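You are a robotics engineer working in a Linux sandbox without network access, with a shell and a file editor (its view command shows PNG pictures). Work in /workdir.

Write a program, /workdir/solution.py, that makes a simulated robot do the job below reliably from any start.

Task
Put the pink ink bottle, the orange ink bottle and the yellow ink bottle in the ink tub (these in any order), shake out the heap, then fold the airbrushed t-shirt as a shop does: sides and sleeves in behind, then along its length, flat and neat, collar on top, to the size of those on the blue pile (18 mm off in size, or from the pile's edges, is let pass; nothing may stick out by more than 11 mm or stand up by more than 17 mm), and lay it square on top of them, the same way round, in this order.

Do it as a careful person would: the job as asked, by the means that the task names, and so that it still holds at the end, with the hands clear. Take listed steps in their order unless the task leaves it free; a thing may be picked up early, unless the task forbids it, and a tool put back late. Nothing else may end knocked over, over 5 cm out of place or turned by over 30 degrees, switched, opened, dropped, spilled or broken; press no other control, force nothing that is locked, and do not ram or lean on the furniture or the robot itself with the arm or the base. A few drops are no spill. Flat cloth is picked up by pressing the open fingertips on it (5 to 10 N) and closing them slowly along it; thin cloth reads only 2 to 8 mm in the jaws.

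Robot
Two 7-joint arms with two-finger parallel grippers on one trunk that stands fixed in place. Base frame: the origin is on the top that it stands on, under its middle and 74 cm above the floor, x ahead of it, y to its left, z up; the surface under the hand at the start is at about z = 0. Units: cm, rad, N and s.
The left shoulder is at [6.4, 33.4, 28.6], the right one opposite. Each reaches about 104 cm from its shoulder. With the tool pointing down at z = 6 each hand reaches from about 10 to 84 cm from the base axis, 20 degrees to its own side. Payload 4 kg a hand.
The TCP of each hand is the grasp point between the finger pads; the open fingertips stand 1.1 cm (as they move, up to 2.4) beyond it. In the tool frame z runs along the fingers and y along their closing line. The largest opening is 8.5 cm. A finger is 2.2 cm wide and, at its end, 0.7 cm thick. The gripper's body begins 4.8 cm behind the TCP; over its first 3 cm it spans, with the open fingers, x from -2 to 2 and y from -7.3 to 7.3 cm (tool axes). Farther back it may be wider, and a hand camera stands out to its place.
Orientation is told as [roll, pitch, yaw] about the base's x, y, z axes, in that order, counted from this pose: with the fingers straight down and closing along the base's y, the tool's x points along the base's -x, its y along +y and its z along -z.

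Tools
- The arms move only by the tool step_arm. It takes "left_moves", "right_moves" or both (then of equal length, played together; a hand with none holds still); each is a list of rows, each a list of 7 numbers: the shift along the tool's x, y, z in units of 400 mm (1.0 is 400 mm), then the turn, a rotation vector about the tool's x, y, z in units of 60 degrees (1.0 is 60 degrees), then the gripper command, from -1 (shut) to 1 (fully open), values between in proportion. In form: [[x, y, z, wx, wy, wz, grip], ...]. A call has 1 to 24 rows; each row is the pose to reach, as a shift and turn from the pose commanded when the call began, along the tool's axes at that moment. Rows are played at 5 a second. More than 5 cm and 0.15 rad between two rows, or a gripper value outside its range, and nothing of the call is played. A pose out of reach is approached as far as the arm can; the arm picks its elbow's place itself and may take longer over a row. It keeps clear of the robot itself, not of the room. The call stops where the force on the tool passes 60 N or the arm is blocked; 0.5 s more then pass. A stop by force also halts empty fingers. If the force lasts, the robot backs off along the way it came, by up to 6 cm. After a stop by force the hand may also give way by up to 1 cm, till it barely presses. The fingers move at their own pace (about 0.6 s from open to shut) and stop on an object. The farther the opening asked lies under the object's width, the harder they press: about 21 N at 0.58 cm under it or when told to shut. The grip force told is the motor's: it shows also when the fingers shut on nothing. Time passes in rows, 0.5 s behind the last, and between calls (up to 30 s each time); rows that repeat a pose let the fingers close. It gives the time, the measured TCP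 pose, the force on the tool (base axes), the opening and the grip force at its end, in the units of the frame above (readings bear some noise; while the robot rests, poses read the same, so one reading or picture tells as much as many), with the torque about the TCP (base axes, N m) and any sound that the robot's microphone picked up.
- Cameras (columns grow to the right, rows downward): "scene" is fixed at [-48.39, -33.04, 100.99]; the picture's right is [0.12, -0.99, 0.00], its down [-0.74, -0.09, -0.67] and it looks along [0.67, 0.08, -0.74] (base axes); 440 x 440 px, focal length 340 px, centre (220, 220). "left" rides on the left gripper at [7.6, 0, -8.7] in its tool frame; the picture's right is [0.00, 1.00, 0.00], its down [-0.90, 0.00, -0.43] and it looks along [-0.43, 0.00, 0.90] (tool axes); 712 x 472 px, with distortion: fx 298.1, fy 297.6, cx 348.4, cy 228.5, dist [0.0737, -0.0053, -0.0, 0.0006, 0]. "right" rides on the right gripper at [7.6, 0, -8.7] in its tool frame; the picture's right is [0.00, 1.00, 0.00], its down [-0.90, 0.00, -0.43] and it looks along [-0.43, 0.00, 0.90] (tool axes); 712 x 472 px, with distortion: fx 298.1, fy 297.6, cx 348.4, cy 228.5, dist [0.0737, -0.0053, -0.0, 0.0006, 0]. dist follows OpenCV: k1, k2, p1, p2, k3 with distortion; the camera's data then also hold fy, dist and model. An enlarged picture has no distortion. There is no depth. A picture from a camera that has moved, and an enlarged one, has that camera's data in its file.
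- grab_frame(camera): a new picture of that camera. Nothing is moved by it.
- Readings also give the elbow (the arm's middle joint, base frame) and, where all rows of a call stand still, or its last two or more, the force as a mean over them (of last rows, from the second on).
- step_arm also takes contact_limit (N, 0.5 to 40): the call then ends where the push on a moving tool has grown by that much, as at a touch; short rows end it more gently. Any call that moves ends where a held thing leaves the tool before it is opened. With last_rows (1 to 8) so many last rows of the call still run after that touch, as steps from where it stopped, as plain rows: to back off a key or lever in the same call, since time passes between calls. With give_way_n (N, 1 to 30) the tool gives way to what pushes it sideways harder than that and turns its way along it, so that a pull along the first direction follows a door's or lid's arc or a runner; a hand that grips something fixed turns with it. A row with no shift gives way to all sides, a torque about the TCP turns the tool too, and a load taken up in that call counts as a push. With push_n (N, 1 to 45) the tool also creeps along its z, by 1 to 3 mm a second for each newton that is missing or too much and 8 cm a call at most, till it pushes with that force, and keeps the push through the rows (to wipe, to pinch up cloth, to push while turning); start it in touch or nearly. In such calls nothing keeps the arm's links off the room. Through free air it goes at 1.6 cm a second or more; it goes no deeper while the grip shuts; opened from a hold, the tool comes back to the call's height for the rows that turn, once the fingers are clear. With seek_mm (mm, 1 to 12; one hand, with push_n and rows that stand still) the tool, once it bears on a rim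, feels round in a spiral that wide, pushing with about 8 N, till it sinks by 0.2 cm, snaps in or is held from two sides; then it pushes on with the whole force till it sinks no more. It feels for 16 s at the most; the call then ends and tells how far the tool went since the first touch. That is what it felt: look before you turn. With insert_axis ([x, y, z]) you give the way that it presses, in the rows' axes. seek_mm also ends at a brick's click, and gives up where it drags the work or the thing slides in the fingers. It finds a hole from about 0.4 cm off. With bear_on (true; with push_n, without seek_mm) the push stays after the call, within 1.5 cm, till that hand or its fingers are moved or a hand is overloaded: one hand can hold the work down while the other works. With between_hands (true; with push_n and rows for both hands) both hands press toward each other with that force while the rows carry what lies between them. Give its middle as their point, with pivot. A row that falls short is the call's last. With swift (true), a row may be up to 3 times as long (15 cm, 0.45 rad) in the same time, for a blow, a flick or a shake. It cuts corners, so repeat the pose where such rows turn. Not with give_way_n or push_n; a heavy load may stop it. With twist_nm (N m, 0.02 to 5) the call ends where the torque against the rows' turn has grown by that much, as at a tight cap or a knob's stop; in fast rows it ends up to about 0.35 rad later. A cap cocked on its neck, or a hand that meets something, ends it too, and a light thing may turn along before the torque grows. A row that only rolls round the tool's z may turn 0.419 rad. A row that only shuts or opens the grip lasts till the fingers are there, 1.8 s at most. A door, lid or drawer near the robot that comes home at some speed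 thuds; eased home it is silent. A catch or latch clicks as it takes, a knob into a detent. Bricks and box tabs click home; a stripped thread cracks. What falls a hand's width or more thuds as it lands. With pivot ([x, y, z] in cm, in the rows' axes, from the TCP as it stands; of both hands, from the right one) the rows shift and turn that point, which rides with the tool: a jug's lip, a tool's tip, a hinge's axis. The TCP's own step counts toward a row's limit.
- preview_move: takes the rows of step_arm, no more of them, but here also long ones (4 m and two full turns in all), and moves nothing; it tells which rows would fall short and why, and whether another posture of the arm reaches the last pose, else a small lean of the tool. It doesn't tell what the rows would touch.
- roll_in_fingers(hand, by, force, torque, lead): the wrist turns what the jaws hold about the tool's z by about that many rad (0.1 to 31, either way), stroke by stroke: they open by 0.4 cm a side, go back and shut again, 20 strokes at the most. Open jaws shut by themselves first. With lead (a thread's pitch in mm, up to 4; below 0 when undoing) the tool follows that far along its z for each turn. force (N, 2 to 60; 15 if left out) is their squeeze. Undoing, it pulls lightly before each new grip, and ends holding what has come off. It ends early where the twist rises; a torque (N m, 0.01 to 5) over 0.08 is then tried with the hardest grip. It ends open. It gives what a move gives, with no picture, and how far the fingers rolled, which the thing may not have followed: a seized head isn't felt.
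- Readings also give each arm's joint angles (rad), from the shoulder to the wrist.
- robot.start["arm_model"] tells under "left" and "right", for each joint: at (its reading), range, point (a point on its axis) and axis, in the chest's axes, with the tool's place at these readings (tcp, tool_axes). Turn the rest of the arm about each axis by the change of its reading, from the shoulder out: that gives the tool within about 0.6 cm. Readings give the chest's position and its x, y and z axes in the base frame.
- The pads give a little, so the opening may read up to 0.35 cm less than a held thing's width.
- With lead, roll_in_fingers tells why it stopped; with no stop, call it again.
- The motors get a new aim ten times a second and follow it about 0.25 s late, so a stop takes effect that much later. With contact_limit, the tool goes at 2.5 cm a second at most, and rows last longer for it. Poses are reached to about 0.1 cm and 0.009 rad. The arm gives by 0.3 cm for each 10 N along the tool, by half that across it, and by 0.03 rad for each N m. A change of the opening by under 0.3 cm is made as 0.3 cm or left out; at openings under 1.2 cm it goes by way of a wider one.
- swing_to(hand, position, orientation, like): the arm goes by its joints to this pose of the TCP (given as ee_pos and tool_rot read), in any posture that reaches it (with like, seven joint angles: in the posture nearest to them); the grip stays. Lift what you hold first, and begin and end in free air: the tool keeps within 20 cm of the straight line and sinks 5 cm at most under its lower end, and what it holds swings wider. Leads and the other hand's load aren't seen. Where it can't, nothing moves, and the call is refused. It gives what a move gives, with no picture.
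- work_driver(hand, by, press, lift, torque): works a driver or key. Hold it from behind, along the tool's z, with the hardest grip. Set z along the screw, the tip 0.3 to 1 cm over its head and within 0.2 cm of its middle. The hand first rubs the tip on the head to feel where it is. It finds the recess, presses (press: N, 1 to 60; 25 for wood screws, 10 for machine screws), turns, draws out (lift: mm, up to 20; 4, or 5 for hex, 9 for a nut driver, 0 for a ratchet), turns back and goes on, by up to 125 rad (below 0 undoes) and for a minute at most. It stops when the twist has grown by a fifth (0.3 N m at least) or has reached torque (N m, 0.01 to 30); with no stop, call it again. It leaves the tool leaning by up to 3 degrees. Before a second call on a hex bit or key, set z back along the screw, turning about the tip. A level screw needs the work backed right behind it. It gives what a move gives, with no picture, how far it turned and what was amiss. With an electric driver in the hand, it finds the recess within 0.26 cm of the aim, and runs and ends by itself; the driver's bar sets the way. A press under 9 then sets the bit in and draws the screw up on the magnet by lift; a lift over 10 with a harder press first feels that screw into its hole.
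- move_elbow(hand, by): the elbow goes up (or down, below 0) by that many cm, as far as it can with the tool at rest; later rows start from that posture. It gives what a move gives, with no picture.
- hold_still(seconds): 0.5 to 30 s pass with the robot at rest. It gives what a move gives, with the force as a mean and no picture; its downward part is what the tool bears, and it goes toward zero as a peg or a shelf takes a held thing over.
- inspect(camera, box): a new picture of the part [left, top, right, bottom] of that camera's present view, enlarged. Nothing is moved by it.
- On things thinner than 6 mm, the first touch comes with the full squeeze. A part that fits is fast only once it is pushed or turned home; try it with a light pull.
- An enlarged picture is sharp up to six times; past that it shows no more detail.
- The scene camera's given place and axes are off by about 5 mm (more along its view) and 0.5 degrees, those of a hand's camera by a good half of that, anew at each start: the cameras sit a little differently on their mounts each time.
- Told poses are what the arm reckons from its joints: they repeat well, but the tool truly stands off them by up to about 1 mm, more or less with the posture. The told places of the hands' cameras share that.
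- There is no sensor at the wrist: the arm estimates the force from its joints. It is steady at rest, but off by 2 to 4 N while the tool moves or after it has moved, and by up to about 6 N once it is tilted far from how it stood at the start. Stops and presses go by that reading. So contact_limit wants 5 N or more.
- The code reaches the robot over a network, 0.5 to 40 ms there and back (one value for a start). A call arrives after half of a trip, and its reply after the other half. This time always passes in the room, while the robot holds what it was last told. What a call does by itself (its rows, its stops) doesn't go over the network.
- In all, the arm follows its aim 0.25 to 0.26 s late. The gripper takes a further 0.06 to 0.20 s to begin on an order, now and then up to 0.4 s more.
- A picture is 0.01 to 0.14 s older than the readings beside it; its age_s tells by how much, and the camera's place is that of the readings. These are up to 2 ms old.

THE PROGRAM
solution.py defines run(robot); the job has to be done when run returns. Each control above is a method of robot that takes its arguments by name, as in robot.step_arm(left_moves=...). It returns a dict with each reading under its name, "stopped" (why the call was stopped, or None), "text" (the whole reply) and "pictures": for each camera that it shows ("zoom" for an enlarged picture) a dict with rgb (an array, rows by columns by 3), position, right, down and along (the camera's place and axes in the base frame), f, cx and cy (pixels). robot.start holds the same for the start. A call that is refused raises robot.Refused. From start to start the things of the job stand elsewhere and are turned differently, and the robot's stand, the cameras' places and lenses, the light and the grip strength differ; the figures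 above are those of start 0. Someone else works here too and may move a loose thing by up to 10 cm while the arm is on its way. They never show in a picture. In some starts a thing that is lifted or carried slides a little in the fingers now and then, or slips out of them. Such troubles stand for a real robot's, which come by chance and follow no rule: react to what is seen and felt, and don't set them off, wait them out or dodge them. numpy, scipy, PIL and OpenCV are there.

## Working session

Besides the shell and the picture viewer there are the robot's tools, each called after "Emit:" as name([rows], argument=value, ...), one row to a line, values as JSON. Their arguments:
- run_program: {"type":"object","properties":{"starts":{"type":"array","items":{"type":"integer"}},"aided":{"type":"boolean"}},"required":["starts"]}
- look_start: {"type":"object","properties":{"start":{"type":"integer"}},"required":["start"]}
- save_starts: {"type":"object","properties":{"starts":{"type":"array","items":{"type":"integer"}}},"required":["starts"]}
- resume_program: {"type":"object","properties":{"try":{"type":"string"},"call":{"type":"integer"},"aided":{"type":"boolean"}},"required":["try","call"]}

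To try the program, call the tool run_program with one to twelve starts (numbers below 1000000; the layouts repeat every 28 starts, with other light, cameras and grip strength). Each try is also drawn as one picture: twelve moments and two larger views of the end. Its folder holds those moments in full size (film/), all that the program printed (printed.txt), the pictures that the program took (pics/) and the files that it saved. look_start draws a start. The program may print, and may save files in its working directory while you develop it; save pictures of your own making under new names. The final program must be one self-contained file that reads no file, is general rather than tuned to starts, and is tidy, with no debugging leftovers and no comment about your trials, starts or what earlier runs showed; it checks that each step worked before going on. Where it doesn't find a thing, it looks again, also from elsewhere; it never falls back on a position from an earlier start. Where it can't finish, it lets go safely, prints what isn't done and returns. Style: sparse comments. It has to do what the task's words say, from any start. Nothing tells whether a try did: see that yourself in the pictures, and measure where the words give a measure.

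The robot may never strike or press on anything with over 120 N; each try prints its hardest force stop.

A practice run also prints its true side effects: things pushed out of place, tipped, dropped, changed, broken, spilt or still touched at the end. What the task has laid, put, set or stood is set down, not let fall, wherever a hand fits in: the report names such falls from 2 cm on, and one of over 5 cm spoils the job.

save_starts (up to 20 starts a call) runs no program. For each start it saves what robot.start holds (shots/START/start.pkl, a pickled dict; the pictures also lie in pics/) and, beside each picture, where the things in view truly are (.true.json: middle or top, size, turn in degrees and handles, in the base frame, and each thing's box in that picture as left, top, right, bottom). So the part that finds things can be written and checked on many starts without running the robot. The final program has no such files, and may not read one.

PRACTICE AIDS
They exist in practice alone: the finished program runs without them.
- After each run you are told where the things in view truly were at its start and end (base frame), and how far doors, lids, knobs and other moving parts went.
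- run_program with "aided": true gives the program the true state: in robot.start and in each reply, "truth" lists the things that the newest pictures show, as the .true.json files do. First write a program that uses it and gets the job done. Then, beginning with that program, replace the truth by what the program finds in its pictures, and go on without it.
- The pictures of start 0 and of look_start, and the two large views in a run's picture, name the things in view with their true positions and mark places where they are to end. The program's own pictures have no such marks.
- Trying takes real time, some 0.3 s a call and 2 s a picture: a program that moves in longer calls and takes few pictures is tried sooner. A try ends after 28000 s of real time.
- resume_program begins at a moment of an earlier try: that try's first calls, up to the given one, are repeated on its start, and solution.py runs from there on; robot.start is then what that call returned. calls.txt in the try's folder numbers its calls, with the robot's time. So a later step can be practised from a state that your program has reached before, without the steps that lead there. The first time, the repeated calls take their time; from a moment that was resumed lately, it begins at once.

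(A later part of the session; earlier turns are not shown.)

```bash
cd /workdir; cat src/p4*.py
```

```text
# ---------------------------------------------------------------- the things on the bench

TUB_SIZE, TUB_HEIGHT = np.array([15., 13.]), 4.5
PILE_SIZE, PILE_HEIGHT = np.array([23., 21.]), 4.1  # the size only starts the search
BOTTLE_RADIUS, BOTTLE_HEIGHT = 1.8, 9.9


def standing(xy):
    return Block([*xy, 0], [0, 0], BOTTLE_HEIGHT + .4, BOTTLE_RADIUS)


def find_tub(room, views, near):
    grid = Grid(near, 16, .3)
    evidence = np.minimum(*(Mosaic(grid, views, z)(lambda view: 1. * view.grey() - view.bench()) for z in (.3, TUB_HEIGHT)))
    evidence[room.bench.distance(grid.xy) > 0] = 0
    tub, match = fit_rectangle(grid, evidence, TUB_SIZE, TUB_HEIGHT)
    return tub if match > .4 else None


def find_pile(views, near, height=PILE_HEIGHT):
    """The top shirt of the pile, its frame pointing from the print to the collar, and how clearly it was seen."""
    grid = Grid(near, 24, .25)
    mosaic = Mosaic(grid, views, height - 1.4)
    cloth = mosaic(lambda view: np.maximum(view.shirt(), ~view.bench() & (view.light < 4.2)))
    pile, match = fit_rectangle(grid, (2 * cloth - 1) * mosaic.seen, PILE_SIZE, height + .2, True)
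    printed = (mosaic(View.inked) > .5) & (pile.distance(grid.xy) < 0)
    if grid.area(printed) < 25:
        return pile, 0.
    quarters = np.round(wrap(angle(pile.xy - grid.xy[printed].mean(0)) - pile.frame[2]) / (np.pi / 2))
    pile.frame[2] += quarters * np.pi / 2
    pile.size = pile.size[::-1] if quarters % 2 else pile.size
    return pile, match


def find_things(room, views):
    """Enters the pile, the heap, the tub and the rags in the room; returns what was not found."""
    grid = Grid(room.bench.corners(), 2, .5)
    mosaic, on_bench = Mosaic(grid, views, 2.), room.bench.distance(grid.xy) < 1
    blue = grid.opened((mosaic(View.shirt_blue) > .7) & on_bench, 1.)
    inked = (mosaic(View.inked) > .5) & on_bench
    shirts = []
    for part in grid.parts(grid.opened(blue | inked, 2.5), 70):
        if grid.area(part & blue) > 100:
            shirts.append(part)
        else:
            whole = ndimage.binary_dilation(part, iterations=12, mask=inked)
            room.things[f'rag {len(room.things)}'] = Lump(grid.outline(whole), 5.5)
    piles = [find_pile(views, grid.xy[part].mean(0)) for part in shirts]
    if piles and max(match for _, match in piles) > .4:
        room.things['pile'] = max(piles, key=lambda found: found[1])[0]
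        heaps = [part for part in shirts if room.things['pile'].distance(grid.xy[part].mean(0)) > 0]
        if heaps:
            room.things['heap'] = Lump(grid.outline(heaps[0]), 9.)
    grey = np.minimum(mosaic(View.grey), 1 - 4 * mosaic(View.bench)) > .5
    for part in grid.parts(grid.opened(grey & (room.bench.distance(grid.xy) < -3), 2.), 50):
        tub = find_tub(room, views, grid.xy[part].mean(0))
        if tub:
            room.things['tub'] = tub
            break
    spot_bottles(room, views, INKS)
    return [name for name in ('pile', 'heap', 'tub', *INKS) if name not in room.things]


def ink_spot(room, view, ink):
    """The pixel in the middle of a bottle's coloured body, or None."""
    _, _, stats, pixels = cv2.connectedComponentsWithStats(view.inked(ink).astype(np.uint8))
    coloured = [thing for name, thing in room.things.items() if name.startswith(('pile', 'heap', 'rag'))]
    for i in 1 + np.argsort(-stats[1:, 4])[:8]:
        point, low = at_height(view.ground(pixels[i], 5.), 5.), view.ground(pixels[i], 3.)
        area = stats[i, 4] * (norm(point - view.position) / view.focal[0]) ** 2
        around = point + np.array([[1.5, 0, 0], [-1.5, 0, 0], [0, 1.5, 0], [0, -1.5, 0]])
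        if (2.5 < area < 28 and view.sees(around).all() and room.bench.distance(point) < 0
                and all(thing.distance(low) > 1.5 for thing in coloured)):
            return pixels[i]
    return None


def spot_bottles(room, views, inks):
    """Enters each bottle, as standing, where its best view shows it; returns the inks that were seen."""
    seen = []
    for ink in inks:
        places, quality = [], []
        for view in views:
            pixel = ink_spot(room, view, ink)
            if pixel is not None:
                xy = view.ground(pixel, 5.)
                places.append(xy + .5 * unit(xy - view.position[:2]))
                quality.append(view.ray(pixel)[2] ** 4 * 20 / view.position[2])
        if places:
            votes = (norm(np.array(places)[:, None] - places) < 4).sum(1)
            room.things[ink] = standing(places[np.argmax(votes + quality)])
            seen.append(ink)
    return seen


def look_round(rig):
    """Maps the bench and everything on it."""
    views = [rig.view(camera, rig.robot.start['pictures'][camera]) for camera in ('scene', *HANDS)]
    rig.room = Room(*find_bench(views))
    rig.unwind()
    views += [rig.view(hand) for hand in HANDS]
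    for thorough in (.55, .9, 1.3):
        rig.survey(views, thorough)
        rig.room, rig.posts = Room(*find_bench(views)), {}
        missing = find_things(rig.room, views)
        if not missing:
            return
    raise Failed('not found: ' + ', '.join(missing))


# ---------------------------------------------------------------- the bottles

BOTTLE_LEANS = np.arange(-7, 9) * np.pi / 20
BOTTLE_HOLD, HOVER = 7., 13.


def stands(bottle):
    return bottle.height > BOTTLE_HEIGHT


def outside_tub(room):
    return [ink for ink in INKS if ink not in room.things or room.things['tub'].distance(room.things[ink].xy) > -1]


def standing_near(room, xy, reach):
    return [ink for ink in INKS if ink in room.things and stands(room.things[ink]) and norm(room.things[ink].xy - xy) < reach]


def tub_spots(room):
    """The places in the tub for the remaining bottles that leave most room between all of them."""
    spots = to_world(room.things['tub'].frame, product(np.linspace(-3.6, 3.6, 5), [-2.6, 0., 2.6]))
    remaining, gaps = outside_tub(room), norm(spots[:, None] - spots) - BOTTLE_RADIUS
    np.fill_diagonal(gaps, np.min([room.things[ink].distance(spots) for ink in INKS if ink not in remaining] + [gaps.max(1)], 0))
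    return spots[max(map(list, itertools.combinations(range(len(spots)), len(remaining))), key=lambda i: gaps[i][:, i].min())]


def bench_spots(room, near):
    spots = near + product(np.arange(-32, 33, 8), np.arange(-32, 33, 8))
    return spots[np.argsort(.05 * norm(spots - near) - np.minimum(room.free(spots), 11))[:10]]


def best_holds(room, hand, options, ignore, give=0.):
    """For each lean, the score and the state of the best of its options; by the give they may come nearer to low things."""
    low = [name for name, thing in room.things.items() if thing.height < 6]
    margin = np.min([room.margin(hand, options, ignore=ignore) + give, room.margin(hand, options, ignore=[*ignore, *low]),
                     room.margin(hand, changed(options, (0, 0, HOVER)))], 0)
    score = np.minimum(margin, 4) + 4 * np.minimum(margin - 1, 0) - .3 * np.abs(options[..., 3] - azimuth(hand, options))
    return score.max(1), options[np.arange(len(options)), score.argmax(1)]


def upright_holds(room, hand, spots, opening, ignore=()):
    """The best holds on a bottle that stands on one of these spots."""
    xy = np.repeat(spots, 35, 0)
    yaw = azimuth(hand, xy) + np.tile(np.linspace(-2.6, 2.6, 35), len(spots))
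    return best_holds(room, hand, state(xy, BOTTLE_HOLD, yaw, BOTTLE_LEANS[:, None, None] * heading(yaw), opening), ignore)


def lying_holds(room, hand, ink):
    """The best holds on a lying bottle: it is taken aslant, so that the lean the other way stands it up."""
    bottle, opening = room.things[ink], 5.4
    along, slant, roll = heading(bottle.frame[2]), np.pi / 2 - np.abs(BOTTLE_LEANS), np.linspace(-.34, .34, 5)
    square = state(bottle.xy, 0., bottle.frame[2] + np.pi * (BOTTLE_LEANS < 0), -slant[:, None] * along)
    axes = rot(roll * along[0], roll * along[1], 0) @ tool_axes(square)[:, None]
    lowest = np.max([np.abs(axes[..., 2, :]) @ [1.1, gap / 2 + .7, tip_length(gap)] for gap in (2 * BOTTLE_RADIUS, opening)], 0)
    back = (lowest + .15 - BOTTLE_RADIUS) / np.maximum(-axes[..., 2, 2], .3)
    position = at_height(bottle.xy - np.cos(slant)[:, None, None] * along, BOTTLE_RADIUS) - back[..., None] * axes[..., 2]
    score, holds = best_holds(room, hand, state_of(position, axes, azimuth(hand, bottle.xy), opening), (ink,), 3.5)
    return score - 99 * (slant > 1.15), holds


def plan_bottle(room):
    """The bottle to move next, the hand, its lean, its hold, and the spot on the bench if it has to be stood up first."""
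    options = []
    for hand, ink in itertools.product(HANDS, outside_tub(room)):
        bottle = room.things[ink]
        ease, takes = upright_holds(room, hand, [bottle.xy], 6., (ink,)) if stands(bottle) else lying_holds(room, hand, ink)
        put_ease, puts = upright_holds(room, hand, tub_spots(room) if stands(bottle) else bench_spots(room, bottle.xy), 5.)
        score = ease + put_ease - 2 * np.abs(BOTTLE_LEANS)
        lean = score.argmax()
        options.append((score[lean], ink, hand, lean, takes[lean], None if stands(bottle) else puts[lean]))
    score, *plan = max(options, key=lambda option: option[0])
    note('bottle plan', score, *plan)
    if score < -15:
        raise Failed('no hand can move the bottles')
    return plan


def upright(ink, views, body):
    """Where a standing bottle would best account for a coloured body about there, and how well (2 at the most)."""
    xy, score = body + product(np.arange(-3, 3.1, .25), np.arange(-3, 3.1, .25)), 0.

    def share(view, layer, turns, radius, z):
        around = heading(angle(view.position[:2] - body) + np.array(turns))
        return view.sample(layer, at_height(xy[:, None] + radius * around, z)).mean(1) / len(views)

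    for view in views:
        black, inked = view.grey() & (view.light < np.median(view.light)), view.inked(ink)
        score += (share(view, black, range(6), .8, BOTTLE_HEIGHT) + share(view, inked, [-1.4, -.7, 0, .7, 1.4], 1.55, 6.4)
                  - .5 * share(view, black | inked, [-1.6, -2.4, 3.1, 2.4, 1.6], 2.3, 8.5))
    weight = np.exp(20 * (score - score.max()))
    return weight @ xy / weight.sum(), score.max()


def lying(ink, views, body):
    """The lying bottle whose coloured body is about there; its frame points to the cap."""
    options = product(np.arange(-1, 1.1, .25), np.arange(-1, 1.1, .25), np.arange(60) * np.pi / 30)
    frames = shifted(options + [*body, 0], [-.8, 0])

    def share(layer_of, along, across):
        points = at_height(to_world(frames[:, None], product(along, across)), BOTTLE_RADIUS)
        return sum(view.sample(layer_of(view), points).mean(1) for view in views)

    score = (share(lambda view: view.inked(ink), [-4.5, -.2, .6, 1.4], [-1.2, 0, 1.2])
             - share(View.bench, np.arange(-4.6, 4.7, 1.15), [-1.1, 0, 1.1])
             + share(View.bench, np.arange(-4, 4.1), [-2.4, 2.4]) + .5 * share(View.bench, [-5.7, 5.7], [-1, 0, 1]))
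    weight = np.exp(25 * (score - score.max()))
    return Block([*weight @ frames[:, :2] / weight.sum(), angle(weight @ heading(frames[:, 2]))], [BOTTLE_HEIGHT - 2, 1.6],
                 2 * BOTTLE_RADIUS, 1.)


def find_bottle(rig, ink, near):
    """Looks for a bottle from two sides, which tells whether it stands or lies."""
    room, sightings, views = rig.room, [], []
    for reach in (10, 10, 22, 40, 40, 70):
        points = at_height(near + reach * product([-1, 0, 1], [-1, 0, 1]), 3.)
        view = rig.look(points[room.bench.distance(points) < 3], avoid=views, apart=.6)
        views.append(view)
        pixel = ink_spot(room, view, ink)
        if pixel is not None:
            sightings.append((view, pixel))
            near = view.ground(pixel, 4.)
        if len(sightings) == 2:
            break
    else:
        raise Failed(f'the {ink} bottle is not in sight')
    views = [view for view, _ in sightings]
    xy, fit = upright(ink, views, np.mean([view.ground(pixel, 5.) for view, pixel in sightings], 0))
    if fit > (1.2 if room.things['tub'].distance(xy) < 0 else 1.45):
        room.things[ink] = standing(xy)
    else:
        room.things[ink] = lying(ink, views, np.mean([view.ground(pixel, 2.) for view, pixel in sightings], 0))
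    note('bottle', rig, ink, [fit])


def find_tub_again(rig):
    """Looks at the tub with an empty hand, and updates it and the bottles in it; returns the inks that were seen."""
    room, views = rig.room, []
    old, hands = room.things['tub'], [hand for hand in HANDS if rig.aim[hand][6] > 3]
    for reach in (11, 20, 30):
        around = at_height(old.xy + reach * product([-1, 0, 1], [-1, 0, 1]), 2.)
        views.append(rig.look(around, hands, views, .4))
        tub = find_tub(room, views, old.xy)
        if tub and (len(views) > 1 or norm(tub.xy - old.xy) < 2):
            break
    if not tub:
        raise Failed('the tub is not in sight')
    inside = [ink for ink in INKS if ink not in outside_tub(room) and stands(room.things[ink])]
    turned = [*tub.xy, old.frame[2] + wrap(4 * (tub.frame[2] - old.frame[2])) / 4]
    room.things.update({ink: standing(to_world(turned, to_local(old.frame, room.things[ink].xy))) for ink in inside}, tub=tub)
    note('tub', rig, old.frame, tub.frame)
    return spot_bottles(room, views, standing_near(room, tub.xy, 13.))


def tub_unmoved(rig, hand):
    """Whether a hand that holds a bottle over the tub sees it where it was."""
    view, old = rig.view(hand), rig.room.things['tub']
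    view.hiders = np.vstack([view.hiders, [[*changed(rig.aim[hand], (0, 0, z))[:3], 2.3] for z in (-6, -4, -2, 0, 2)]])
    tub = find_tub(rig.room, [view], old.xy)
    note('tub held', rig, old.frame, tub and tub.frame)
    return tub is not None and norm(tub.xy - old.xy) < 1.5


def take_bottle(rig, ink, hand, take):
    """Picks a bottle up; False if things are not where they were."""
    room = rig.room
    rig.travel(hand, changed(take, (0, 0, HOVER), opening=OPEN), floor=18.)
    before = {name: room.things[name] for name in INKS}
    if stands(before[ink]):
        seen = spot_bottles(room, [rig.view(hand)], standing_near(room, before[ink].xy, 12.))
        if ink not in seen:
            find_bottle(rig, ink, before[ink].xy)
        if ink not in seen or any(norm(room.things[name].xy - before[name].xy) > 2 for name in seen):
            return False
        take = changed(take, room.things[ink].xy - take[:2])
    rig.settle(hand)
    ready = changed(take, (0, 0, 5.) if stands(before[ink]) else -4 * tool_axes(take)[:, 2] + [0, 0, 1.])
    rig.play(rig.script(hand).to({hand: ready}, 3.))
    for limit in (10, 7):
        if norm(rig.aim[hand][:3] - take[:3]) > .7:
            rig.play(rig.script(hand).to({hand: take}, .5), contact_limit=limit)
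    if norm(rig.aim[hand][:3] - take[:3]) < 1.5:
        rig.play(rig.script(hand).by(opening=0.).wait(3))
    if abs(rig.width(hand) - 2 * BOTTLE_RADIUS) > .6:
        raise Failed(f'the {ink} bottle was missed')
    del room.things[ink]
    rig.play(rig.script(hand).to({hand: changed(ready, opening=0.)}, 2.).by(z=BOTTLE_HOLD + HOVER, step=3.))
    return True


def set_bottle(rig, ink, hand, put, highest):
    """Lowers the held bottle till it stands, and lets go; False if it meets something with the hand higher than that."""
    rig.settle(hand)
    rig.play(rig.script(hand).to({hand: changed(put, (0, 0, 10.5), opening=0.)}))
    if rig.play(rig.script(hand).by(z=highest, step=.5), contact_limit=8):
        rig.play(rig.script(hand).by(z=BOTTLE_HOLD + HOVER))
        return False
    rig.play(rig.script(hand).by(z=4.4, step=.4), contact_limit=6)
    rig.play(rig.script(hand).by(opening=5.).wait(2).by(z=BOTTLE_HOLD + HOVER).by(opening=OPEN).wait(2))
    rig.room.things[ink] = standing(put[:2])
    if not spot_bottles(rig.room, [rig.view(hand)], [ink]) or norm(rig.room.things[ink].xy - put[:2]) > 2.2:
        find_bottle(rig, ink, put[:2])
    return True


def carry_bottle(rig, ink, hand, lean, put):
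    """Stands the held bottle on the bench at that state or, without one, in the tub."""
    room, sure = rig.room, put is not None
    for _ in range(4):
        goal = upright_holds(room, hand, tub_spots(room), 5.)[1][lean] if put is None else put
        rig.travel(hand, changed(goal, (0, 0, HOVER), opening=0.), floor=BOTTLE_HOLD + HOVER)
        if (sure or tub_unmoved(rig, hand)) and set_bottle(rig, ink, hand, goal, BOTTLE_HOLD + (6. if sure else 3.2)):
            return
        find_tub_again(rig)
        sure = True
    raise Failed(f'the {ink} bottle could not be set down')


def tidy_bottles(rig):
    room = rig.room
    for _ in range(16):
        if not outside_tub(room):
            seen = find_tub_again(rig)
            for ink in INKS:
                if ink not in seen or ink in outside_tub(room):
                    find_bottle(rig, ink, room.things['tub'].xy)
            if not outside_tub(room):
                return
        ink, hand, lean, take, put = plan_bottle(room)
        try:
            if take_bottle(rig, ink, hand, take):
                carry_bottle(rig, ink, hand, lean, put)
        except Failed as trouble:
            print('Looking for the bottle again:', trouble)
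            near = room.things[ink].xy if ink in room.things else rig.aim[hand][:2].copy()
            rig.let_go(hand, BOTTLE_HOLD)
            room.things[ink] = standing(near)
            find_bottle(rig, ink, near)
    raise Failed('the bottles are not all in the tub')
```

```bash
cd /workdir; cat src/p5*.py src/p9*.py; cat src/p7*.py
```

```text
# ---------------------------------------------------------------- seeing the shirt

# The open shirt: x runs from the hem to the collar. This is its left half.
HALF_SHIRT = np.array([[0, 0], [0, 17.1], [28.9, 17.7], [28.3, 21.9], [37, 27.2], [44.4, 14.9], [47.5, 6.7], [48.5, 5.6], [47.4, 0]])
HEM_CORNER, SLEEVE_TIP, SHOULDER_SEAM = HALF_SHIRT[[1, 4, 5]]
PRINT_AT, PRINT_RADIUS = np.array([28.5, 0.]), 8.


def resampled(polygon, step):
    closed = np.vstack([polygon, polygon[:1]])
    along = np.r_[0, np.cumsum(norm(np.diff(closed, axis=0)))]
    steps = np.arange(0, along[-1], step)
    return np.column_stack([np.interp(steps, along, closed[:, i]) for i in (0, 1)])


class Shape:
    """A region of a grid, with its outline (anticlockwise, a point each cm) and the distance from that."""

    def __init__(self, grid, mask):
        self.grid, self.mask, self.area = grid, mask, grid.area(mask)
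        self.field = ndimage.gaussian_filter(grid.depth(mask), .7)
        self.slope = np.gradient(ndimage.gaussian_filter(self.field, .6 / grid.cell), grid.cell)
        outline = ndimage.gaussian_filter1d(grid.outline(mask), 1.5, axis=0, mode='wrap')
        self.outline = resampled(outline if (perp(outline) * np.roll(outline, -1, 0)).sum() > 0 else outline[::-1], 1.)

    def depth(self, xy):
        return self.grid.sample(self.field, xy, -20.)

    def inward(self, xy):
        return unit(np.stack([self.grid.sample(slope, xy) for slope in self.slope], -1))

    def edge(self, start, direction, reach=9.):
        """Where a ray from inside leaves the region, or None."""
        ray = start + np.arange(0, reach, .1)[:, None] * direction
        outside = self.depth(ray) < 0
        return ray[outside.argmax()] if outside.any() and not outside[0] else None


def pattern():
    polygon = np.vstack([HALF_SHIRT, HALF_SHIRT[-2:0:-1] * [1, -1]])
    grid = Grid(polygon, 15, .25)
    corners = np.round((polygon - grid.origin) / grid.cell)[:, ::-1].astype(np.int32)
    return Shape(grid, cv2.fillPoly(np.zeros(grid.xy.shape[:2], np.uint8), [corners], 1) > 0)


PATTERN = pattern()


class Match:
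    """A pose of the open shirt's pattern, and which points of its outline the seen outline bears out."""

    def __init__(self, shirt, frame):
        self.frame = frame = np.array(frame)
        normals = PATTERN.inward(PATTERN.outline)
        for tolerance in (1.6, 1.3, 1., 1., .8, .8, .8):
            points, turned = to_world(frame, PATTERN.outline), to_world([0, 0, frame[2]], normals)
            depth, inward = shirt.depth(points), shirt.inward(points)
            self.fits = np.exp(-.5 * (depth / tolerance) ** 2) * ((inward * turned).sum(1) > .8) * (np.abs(depth) < 2 * tolerance)
            slope = np.column_stack([inward, (inward * perp(points - frame[:2])).sum(1)]) * self.fits[:, None]
            frame -= np.linalg.solve(slope.T @ slope + np.diag([.3, .3, 100.]), slope.T @ (depth * self.fits))
        self.stray = 4. * (PATTERN.depth(to_local(frame, shirt.samples)) < -1.2).sum()
        self.score = self.fits.sum() - .12 * self.stray
        self.print_seen = (norm(to_local(frame, shirt.printed) - PRINT_AT) < PRINT_RADIUS + 3).sum() * shirt.grid.cell ** 2

    def near(self, point, radius):
        """The share of the outline round a point of the pattern that fits."""
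        return self.fits[norm(PATTERN.outline - point) < radius].mean()

    def flat_side(self, side):
        """Whether that side lies out flat, from the hem corner by the sleeve to the shoulder."""
        parts = ((HEM_CORNER, 8, .55), ([16, 17.4], 8, .65), (SLEEVE_TIP, 8, .5), ([46, 10], 5, .5))
        return all(self.near(np.multiply(point, [1, side]), radius) > least for point, radius, least in parts)


class Shirt(Shape):
    """The shirt as seen from above."""

    def __init__(self, room, views, near, z=.5):
        grid = Grid(near, 32, .3)
        blocks = [thing for name, thing in room.things.items() if name not in (*HANDS, 'mast')]
        mosaic = Mosaic(grid, views, z, blocks)
        blue, inset = mosaic(View.shirt_blue), -room.bench.distance(grid.xy)
        cloth = np.where(inset > 1, mosaic(View.shirt) > .42, (blue > .7) & (inset > -4))
        cloth, blue = grid.opened(grid.closed(cloth, .6), .6), blue > .7
        parts = sorted(grid.parts(cloth, 25), key=lambda part: -(part & blue).sum())
        if not parts or grid.area(parts[0] & blue) < 20:
            raise Failed('the shirt is not in sight')
        super().__init__(grid, ndimage.binary_fill_holes(parts[0]))
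        self.printed = grid.xy[grid.opened(mosaic(View.inked) > .5, .6) & self.mask]
        spots = product(*(np.arange(low, high, 2.) for low, high in zip(self.outline.min(0), self.outline.max(0))))
        self.samples = spots[self.depth(spots) > 0]
        self.views, self.z = views, z

    def unseen_rim(self, room):
        """Points next to the shirt that the hands' cameras have not seen."""
        rim = self.outline - 1.5 * self.inward(self.outline)
        rim = at_height(rim[room.free(rim) > 2.5], .5)
        return rim[~np.any([view.sees(rim) for view in self.views if view.hand], 0)]

    def tips(self):
        """The corners of the outline: (point, inward direction, share of a disc round it that is cloth)."""
        disc = product(np.arange(-4.5, 4.6, .5), np.arange(-4.5, 4.6, .5))
        disc = disc[norm(disc) < 4.6]
        inside = self.depth(self.outline[:, None] + disc) > 0
        share = inside.mean(1)
        corner = (share == ndimage.minimum_filter1d(share, 9, mode='wrap')) & (share < .41)
        return [(self.outline[i], unit(disc[inside[i]].mean(0)), share[i]) for i in np.flatnonzero(corner)]

    def match(self):
        """The pose of the open shirt that explains most of the outline."""
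        chords = []
        for outline, step in ((self.outline, 2), (PATTERN.outline, 1)):
            a, b = outline[::step], np.roll(outline, -12, 0)[::step]
            chords.append(((a + b) / 2, angle(b - a), norm(b - a)))
        (middle, turn, length), (own_middle, own_turn, own_length) = chords
        i, j = np.nonzero(np.abs(length[:, None] - own_length) < 1.)
        turn = turn[i] - own_turn[j]
        frames = at_height(to_world(at_height(middle[i], turn), -own_middle[j]), turn)
        score = 3 * np.exp(-.5 * (self.depth(to_world(frames[:, None], PATTERN.outline[::3])) / 1.2) ** 2).sum(1)
        frames, score = frames[np.argsort(-score)[:900]], np.sort(score)[::-1][:900]
        score = score - .12 * 16 * (PATTERN.depth(to_local(frames[:, None], self.samples[::4])) < -2).sum(1)
        matches = []
        for _ in range(20):
            best = frames[score.argmax()]
            matches.append(Match(self, best))
            score[(norm(to_world(frames, PRINT_AT) - to_world(best, PRINT_AT)) < 2.5) & (np.abs(wrap(frames[:, 2] - best[2])) < .12)] = -1e3
        return max(matches, key=lambda match: match.score + .1 * min(match.print_seen, 150))


def see_shirt(rig, near, z):
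    """Looks at the shirt where it should be, then round about, then all over the bench."""
    room, views = rig.room, []
    near = near[room.bench.distance(near) < 4]
    for search in range(3):
        if search == 0 and len(near):
            views.append(rig.look(at_height(near, z)))
        else:
            rig.survey(views, .5 * search)
            near = room.bench.corners()
        try:
            shirt = Shirt(room, views + [rig.view('scene')], near, z)
            break
        except Failed:
            shirt = None
    if shirt is None:
        raise Failed('the shirt is not in sight')
    for _ in range(3):
        rim = shirt.unseen_rim(room)
        if len(rim) < 2:
            break
        around = (shirt.outline - 2 * shirt.inward(shirt.outline))[::8]
        beyond = rim[:, :2] - 5 * shirt.inward(rim)
        points = np.vstack([around, beyond[np.linspace(0, len(rim) - 1, len(around)).astype(int)]])
        views.append(rig.look(at_height(points, 0.), avoid=views))
        shirt = Shirt(room, views + shirt.views[-1:], shirt.outline, z)
    return shirt


# ---------------------------------------------------------------- the job

def run(robot):
    rig = Rig(robot)
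    to_do = ['put the ink bottles in the tub', 'shake out the t-shirt, fold it and lay it neatly on the pile']
    try:
        look_round(rig)
        note('room', rig)
        tidy_bottles(rig)
        del to_do[0]
        note('checkpoint bottles')
        if Folder(rig).fold_and_stack():
            del to_do[0]
        to_do.append('make sure that the bottles are still in the tub')
        tidy_bottles(rig)
        del to_do[-1]
    except (Failed, GiveUp, robot.Refused) as trouble:
        print('Stopped:', trouble)
    for hand in HANDS:
        if rig.aim[hand][6] < OPEN or rig.aim[hand][2] < 14:
            rig.let_go(hand)
    print('Not done: ' + '; '.join(to_do) if to_do else 'Done.')

# ---------------------------------------------------------------- handling cloth

def along_jaws(s, vector):
    """The part of a level vector that lies along the closing line of the fingers."""
    closing = perp(heading(s[3]))
    return closing * (closing @ vector)


def closed_to(s, gap, toward):
    """The state at another opening, with the lower fingertip at its old height and the one on the side 'toward' in place."""
    axes = tool_axes(s)
    shift = (tip_length(s[6]) - tip_length(gap)) * axes[:, 2]
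    shift += np.r_[along_jaws(s, toward), -abs(axes[2, 1])] * (s[6] - gap) / 2
    return changed(s, shift, opening=gap)


def best_of(plan, choices):
    """The best of the plans (score first) that can be made, or None."""
    options = []
    for choice in choices:
        try:
            options.append(plan(*choice))
        except Failed as trouble:
            note('unplanned', plan.__name__, choice if len(str(choice)) < 60 else '', trouble)
    return max(options, key=lambda option: option[0], default=None)


class Handler:
    """Looks at the shirt, pinches it, lays it and slides it."""

    def __init__(self, rig):
        self.rig, self.room = rig, rig.room
        self.heap = self.room.things.pop('heap')
        self.reach = Reach(self.room)
        self.shirt, self.match, self.extra_press = None, None, 0.
        self.prospects, self.good_places = {}, []

    def look(self, near, z=.5):
        self.shirt = see_shirt(self.rig, np.asarray(near), z)
        self.match = self.shirt.match()

    def approach(self, starts):
        """Brings the hands over these states."""
        rig = self.rig
        hovers = {hand: changed(s, (0, 0, 9)) for hand, s in starts.items()}
        for i, hand in enumerate([*starts, *starts]):
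            if np.abs(rig.aim[hand] - hovers[hand]).max() > .6:
                rig.travel(hand, hovers[hand], gap=-.4 if i else 1.)
                rig.settle(hand, 3.5)
        if max(np.abs(rig.aim[hand] - hovers[hand]).max() for hand in starts) > 1:
            raise Failed('the arms are in each other\'s way')

    def check_unmoved(self, hand):
        """Makes sure that the hand's camera shows the shirt as it was last seen."""
        grid = Grid([self.rig.aim[hand][:2]], 8, .4)
        view = self.rig.view(hand)
        view.hiders = np.vstack([view.hiders, [[*changed(self.rig.aim[hand], (0, 0, z))[:3], 3.5] for z in (0, 3)]])
        mosaic = Mosaic(grid, [view], self.shirt.z + .3, [thing for thing in self.room.things.values() if thing.height < 12])
        depth = self.shirt.depth(grid.xy)
        clear = mosaic.seen & (np.abs(depth) > 1 + self.shirt.z) & (self.room.bench.distance(grid.xy) < -1)
        if grid.area(clear & np.where(depth > 0, mosaic(View.bench) > .5, mosaic(View.shirt_blue) > .7)) > 10:
            raise Missed('the shirt has been moved')

    def pinch(self, starts, toward=(0., 0.), feel=False, press=0., least=.12):
        """Presses the fingertips on the cloth and closes them along it; the finger on the side 'toward' stays put."""
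        rig, press = self.rig, .25 + self.extra_press + press
        self.check_unmoved(next(iter(starts)))
        opening = next(iter(starts.values()))[6]
        if rig.play(rig.script(*starts).to({hand: changed(s, (0, 0, 1.2)) for hand, s in starts.items()}, 3.5)):
            raise Failed('something is in the way of the fingers')
        if feel:
            rig.play(rig.script(*starts).wait(4), push_n=7)
            starts = {hand: changed(s, z=max(s[2], rig.aim[hand][2] - .15)) for hand, s in starts.items()}
        script = rig.script(*starts).to({hand: changed(s, (0, 0, -press)) for hand, s in starts.items()}, .5).wait(1)
        for gap in [*np.linspace(opening, 1.5, max(int(opening - .5), 2))[1:], 0.]:
            script.to({hand: changed(closed_to(s, gap, toward), (0, 0, -press)) for hand, s in starts.items()})
        rig.play(script.wait(2))
        rig.play(rig.script(*starts).by((0, 0, 1.25 + press)))
        if min(rig.width(hand) for hand in starts) < least:
            self.extra_press = min(self.extra_press + .15, .45)
            self.release(starts, -np.asarray(toward), 3.)
            raise Missed('the pinch missed')
        self.extra_press = 0.

    def release(self, hands, onward, stroke):
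        """Opens the hands; with a direction, the rear finger stays put and then strokes the held edge over."""
        script, onward = self.rig.script(*hands), np.asarray(onward)
        for _ in range(2):
            script.to({hand: closed_to(s, s[6] + 2.2, -onward) for hand, s in script.last.items()})
        keys = {hand: [s, changed(s, (*stroke * onward, .2)), changed(s, (*stroke * onward, 4.2)),
                       changed(s, (*stroke * onward, 8.7), opening=OPEN)] for hand, s in script.last.items()}
        keys = with_leans(self.room, keys, (0,), {hand: s[4:6] for hand, s in script.last.items()})
        script.wait(1).to({hand: k[1] for hand, k in keys.items()}, 1.)
        self.rig.play(script.to({hand: k[2:] for hand, k in keys.items()}))

    def stretch(self, lay, span):
        """Draws the hands apart till the cloth between them is taut, to that span at the most."""
        rig = self.rig
        now = {hand: rig.aim[hand] for hand in lay.starts}
        least = norm(np.subtract(*now.values())[:2])
        for width in np.arange(span, least + 1, -2.):
            wide = spread_to(now, width)
            if min(rig.margin(subdivide(keys)).min() for keys in
                   ({hand: [now[hand], wide[hand]] for hand in now}, lay.descent_keys(self.room, wide))) > -.3:
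                if rig.play(rig.script(*now).to(wide, .5), contact_limit=5):
                    taut = {hand: rig.aim[hand] for hand in now}
                    rig.play(rig.script(*now).to(spread_to(taut, norm(np.subtract(*taut.values())[:2]) - 1.)))
                return

    def shake(self, hands):
        script = self.rig.script(*hands)
        for _ in range(2):
            script.by((0, 0, -9), step=14).wait(1).by((0, 0, 9), step=14).wait(1)
        if self.rig.margin(script, alone=len(hands) == 1).min() > -.3:
            self.rig.play(script, swift=True)

    def clear_way(self, hand, rows, drop):
        """Takes the idle arm out of the way of a hand's rows and of the cloth that hangs from it."""
        cloth = np.concatenate([changed(rows[::3], (0, 0, -share * drop))[:, :3] for share in (.3, .6, .9)])
        self.rig.make_room(OTHER[hand], rows, cloth)
        if arm_gap(posture(hand, rows)[1], self.rig.balls(OTHER[hand])).min() < -.5:
            raise Failed('the arms are in each other\'s way')

    def take(self, lay, **how):
        self.approach(lay.starts)
        if len(lay.starts) == 1:
            self.clear_way(*next(iter(lay.rows.items())), lay.drop)
        self.pinch(lay.starts, **how)

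    def lay_down(self, lay, shake=False, span=None):
        rig, hands = self.rig, list(lay.starts)
        rig.glide(rig.script(*hands).to({hand: keys[1:] for hand, keys in lay.carry.items()}))
        if span:
            self.stretch(lay, span)
        if shake:
            self.shake(hands)
        note('hang', self)
        keys = lay.descent_keys(self.room, {hand: rig.aim[hand] for hand in hands})
        rig.glide(rig.script(*hands).to({hand: k[1:-1] for hand, k in keys.items()}))
        self.release(hands, heading(lay.frame[2]) * (lay.stroke > 0), lay.stroke)

    def slide(self, keys, push, check):
        """Presses the open fingertips on a thing and takes it along, as far as the arms can."""
        rig, starts = self.rig, {hand: k[0] for hand, k in keys.items()}
        self.approach(starts)
        if len(keys) == 1:
            self.clear_way(*next(iter(keys.items())), 0.)
        check(next(iter(keys)))
        rig.play(rig.script(*keys).to({hand: changed(s, (0, 0, 1.8)) for hand, s in starts.items()}).to(starts, .6))
        rig.play(rig.script(*keys).wait(8), push_n=push)
        keys = {hand: changed(k, z=rig.aim[hand][2] - .03 * push) for hand, k in keys.items()}
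        rig.skim(rig.script(*keys).to(keys, 1.8, .11), ('pile',))
        rig.play(rig.script(*keys).by((0, 0, 9), opening=OPEN))

    def slid_to(self, frame, keys):
        """Where a slide has taken the thing that lay in this frame."""
        hand, k = next(iter(keys.items()))
        start, now = k[0, [0, 1, 3]], self.rig.aim[hand][[0, 1, 3]]
        return shifted(now, to_local(start, frame), frame[2] - start[2])


# ---------------------------------------------------------------- shaking the shirt out

LONGEST_CHORD = 55.
LINE = np.array([[x, side * y, give] for x, y, give in ((2, 3, 0), (-12, 7, 0), (-25, 10, 1), (-38, 11, 1), (-50, 9, 1), (-56, 3, 2))
                 for side in (-1, 0, 1)], float)
EDGES = [('side', ('hem', 1), ('shoulder', 1)), ('side', ('shoulder', -1), ('hem', -1)),
         ('sleeve', ('hem', 1), ('sleeve', 1)), ('sleeve', ('sleeve', -1), ('hem', -1)),
         ('hem', ('hem', -1), ('hem', 1)), ('collar', ('shoulder', 1), ('shoulder', -1))]
EDGE_WORTH = {'side': 8., 'sleeve': 0., 'hem': -1., 'collar': 3.}


def lay_frame(a, b):
    """The frame, in the pattern's, of a lay that holds these two points of it."""
    return np.array([*(a + b) / 2, angle(a - b) - np.pi / 2])


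def footprint_of(frame, give):
    """The part of the pattern that trails behind such a frame; the sleeves may lie less freely by the give."""
    points = np.vstack([PATTERN.outline[::6], HALF_SHIRT, HALF_SHIRT * [1, -1], product([10, 25, 40], [-8, 0, 8])])
    local = to_local(frame, points)
    return np.column_stack([np.minimum(local[:, 0], 1.), local[:, 1], np.where(np.abs(points[:, 1]) > 18, give, 0.)])


def fold_line(side):
    return np.array([[2., 10.8 * side], [43.6, 10.8 * side]])


class Shaker(Handler):
    """Opens the heap: hangs it from a corner, then from two far corners, then by the ends of an edge."""

    def look_behind(self, lay, footprint):
        self.look(to_world(lay.frame, np.vstack([footprint[:, :2], footprint[:, :2] * [1, -1]]) * 1.05 + [2, 0]))

    def homeward(self, frames, ease):
        """The ease, less for frames far from where the shirt can be folded."""
        distance = norm(to_world(frames, [-15., 0.])[:, None] - self.good_places).min(1)
        return np.minimum(ease, 5) - .05 * np.maximum(distance - 35, 0)

    def corner_at(self, point, within):
        """The corner of the outline that stands for a corner of the pattern."""
        place = to_world(self.match.frame, point)
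        tip = min(self.shirt.tips(), key=lambda tip: norm(tip[0] - place) + 15 * tip[2], default=None)
        if tip is None or norm(tip[0] - place) > within:
            raise Failed('that corner does not show')
        return tip

    def corner_holds(self, tips):
        points = [point + 2 * inward for point, inward, _ in tips]
        if min(self.room.free(point) for point in points) < .5:
            return []
        return grips(self.room, points, [angle(inward) + np.pi / 2 for _, inward, _ in tips], .8, 4.)

    def plan_line(self, holds, drop=58.):
        def later(frames, _):
            return self.homeward(frames, self.reach.of_pair(frames, [[0, 0], [8 - drop, 0]]))

        return plan_lay(self.rig, self.reach, holds, drop, LINE * [drop / 58, 1, 1], later)

    def line_lay(self, tips):
        """Hangs the shirt from one of these corners, shakes it and draws it out in a line."""
        for tip in tips:
            try:
                lay = self.plan_line(self.corner_holds([tip]), 58. if self.shirt.area > 400 else 52.)
            except Failed:
                continue
            self.take(lay, feel=self.shirt.area < 620)
            self.lay_down(lay, shake=True)
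            self.look_behind(lay, LINE)
            return [lay.frame[:2]]
        raise Failed('no corner of the shirt can be taken')

    def plan_chord(self, *tips):
        slack = norm(tips[0][0] - tips[1][0]) - 3
        span = min(slack + 6, LONGEST_CHORD)
        drop, half = 38. if span > 48 else 46., span / 2 + 2
        half_print = ((1, half, 0), (1, half / 2, 0), (-.3 * drop, .8 * half, 1), (-.6 * drop, 17, 1), (-.9 * drop, 9, 3))
        footprint = np.array([[x, side * y, give] for x, y, give in half_print for side in (-1, 0, 1)])

        def later(frames, _):
            ease = [self.reach.of_pair(frames, [[0, side * half], [-32, -side * 6]]) for side in (-1, 1)]
            return self.homeward(frames, np.mean(ease, 0))

        lay = plan_lay(self.rig, self.reach, self.corner_holds(tips), drop, footprint, later, span, (1, -1))
        return lay.score, 'chord', lay, footprint, min(slack + 16, LONGEST_CHORD)

    def landmark(self, name, side):
        """Where the outline shows a hem corner, a sleeve's tip or a shoulder, and the pattern's point that is held there."""
        match = self.match
        if name != 'shoulder':
            corner, inset = (HEM_CORNER, [1.4, -1.4]) if name == 'hem' else (SLEEVE_TIP, [-.2, -2.])
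            return self.corner_at(corner * [1, side], 12.), (corner + inset) * [1, side]
        inward = heading(match.frame[2] - side * 2.85)
        edge = self.shirt.edge(to_world(match.frame, SHOULDER_SEAM * [1, side]) + 4 * inward, -inward, 7.)
        if edge is None or match.near([46, 11 * side], 5) < .5:
            raise Failed('that shoulder does not show')
        return (edge, inward, .5), (SHOULDER_SEAM + [-2., -.6]) * [1, side]

    def plan_edge(self, history, kind, *ends):
        """A lay by the two ends of one of the shirt's edges, that ends with the print up if it can."""
        tips, held = zip(*(self.landmark(*end) for end in ends))
        fit = [self.match.near(point, 7) for point in held]
        if kind == 'hem' and min(fit) < .45:
            raise Failed('the hem does not show')
        frame, span = lay_frame(*held), norm(held[0] - held[1])
        footprint, upward = footprint_of(frame, 4.), 1 if self.match.print_seen > 2 else -1

        def later(frames, mirror):
            options = []
            for hand, side in itertools.product(HANDS, (1, -1)):
                ease = self.reach.of_pair(frames, to_local(frame, fold_line(-side)) * [1, mirror],
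                                          mirror * (np.pi / 2 - frame[2]), hands=[hand])
                further = mirror != upward or side not in (ends[0][1], ends[1][1])
                options.append(np.minimum(ease, np.minimum(self.prospects[hand, side * mirror], 5) - 5 * further))
            return self.homeward(frames, np.maximum(np.max(options, 0), -6))

        lay = plan_lay(self.rig, self.reach, self.corner_holds(tips), -footprint[:, 0].min(), footprint, later, span, (1, -1), neat=True)
        if lay.score < -18:
            raise Failed('there is no room for that')
        return lay.score + 5 * sum(fit) + EDGE_WORTH[kind] - 8 * history[-3:].count(kind), kind, lay, footprint, span + .5

    def plan_spread(self, held, history):
        """The two-handed lay that opens the shirt further, or None; held is where the hands last let go."""
        tips = self.shirt.tips()
        if not history or 'line' not in history[-6:] and len(history) >= 6 or not tips:
            return None
        if self.match.score > 56:
            plan = best_of(self.plan_edge, [(history, *edge) for edge in EDGES])
            if plan:
                return plan
        near, pairs = [min(tips, key=lambda tip: norm(tip[0] - end) + 15 * tip[2]) for end in held], []
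        if len(held) == 2 and self.shirt.area > 650 and history[-3:] != ['chord'] * 3:
            across = perp(unit(held[0] - held[1]))
            apex = max(tips, key=lambda tip: abs((tip[0] - held[0]) @ across) - 20 * tip[2])
            if abs((apex[0] - held[0]) @ across) > 16:
                pairs = [(tip, apex) for tip in near if norm(tip[0] - apex[0]) > 24]
        if len(held) == 1:
            far = max(tips, key=lambda tip: norm(tip[0] - held[0]) - 25 * tip[2])
            pairs = [(near[0], far)] if norm(far[0] - near[0][0]) > 43 else []
        return best_of(self.plan_chord, pairs[-1:]) or best_of(self.plan_chord, pairs[:-1])

    def open_further(self, held, history):
        """Does one lay; returns where the hands let go."""
        plan = self.plan_spread(held, history)
        if plan is None:
            tips = self.shirt.tips()
            if len(held) == 1:
                tips.sort(key=lambda tip: 25 * tip[2] - norm(tip[0] - held[0]))
            else:
                tips.sort(key=lambda tip: tip[2] + .2 * np.random.random())
            kind, held = 'line', self.line_lay(tips)
        else:
            _, kind, lay, footprint, span = plan
            note('lay', kind, lay.score, lay.frame, lay.way[0], span, lay.starts)
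            self.take(lay)
            self.lay_down(lay, shake=True, span=span)
            held = [self.rig.aim[hand][:2].copy() for hand in lay.starts]
            self.look_behind(lay, footprint)
        history.append(kind)
        note('did', kind)
        return held

    def free_hands(self):
        """After a mishap: lays down what is still held and opens the hands; returns where the shirt may be."""
        rig = self.rig
        holding = [hand for hand in HANDS if rig.aim[hand][6] < 1 and rig.width(hand) > .12]
        near = [self.shirt.outline[::6]] + [rig.aim[hand][:2] + 15 * heading(np.arange(6)) for hand in HANDS if rig.aim[hand][6] < 1]
        for hand in HANDS:
            if hand not in holding and (rig.aim[hand][6] < OPEN or rig.aim[hand][2] < 10):
                rig.let_go(hand)
        if len(holding) == 2 and rig.aim['left'][2] > 12:
            rig.let_go(holding.pop(), rig.aim['right'][2])
        if len(holding) == 1 and rig.aim[holding[0]][2] > 12:
            try:
                lay = self.plan_line([(0., {holding[0]: rig.aim[holding[0]]})])
                self.clear_way(holding[0], lay.rows[holding[0]], lay.drop)
                self.lay_down(lay)
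                near, holding = [to_world(lay.frame, LINE[:, :2])], []
            except Failed:
                pass
        for hand in holding:
            rig.let_go(hand)
        return np.vstack(near)
```

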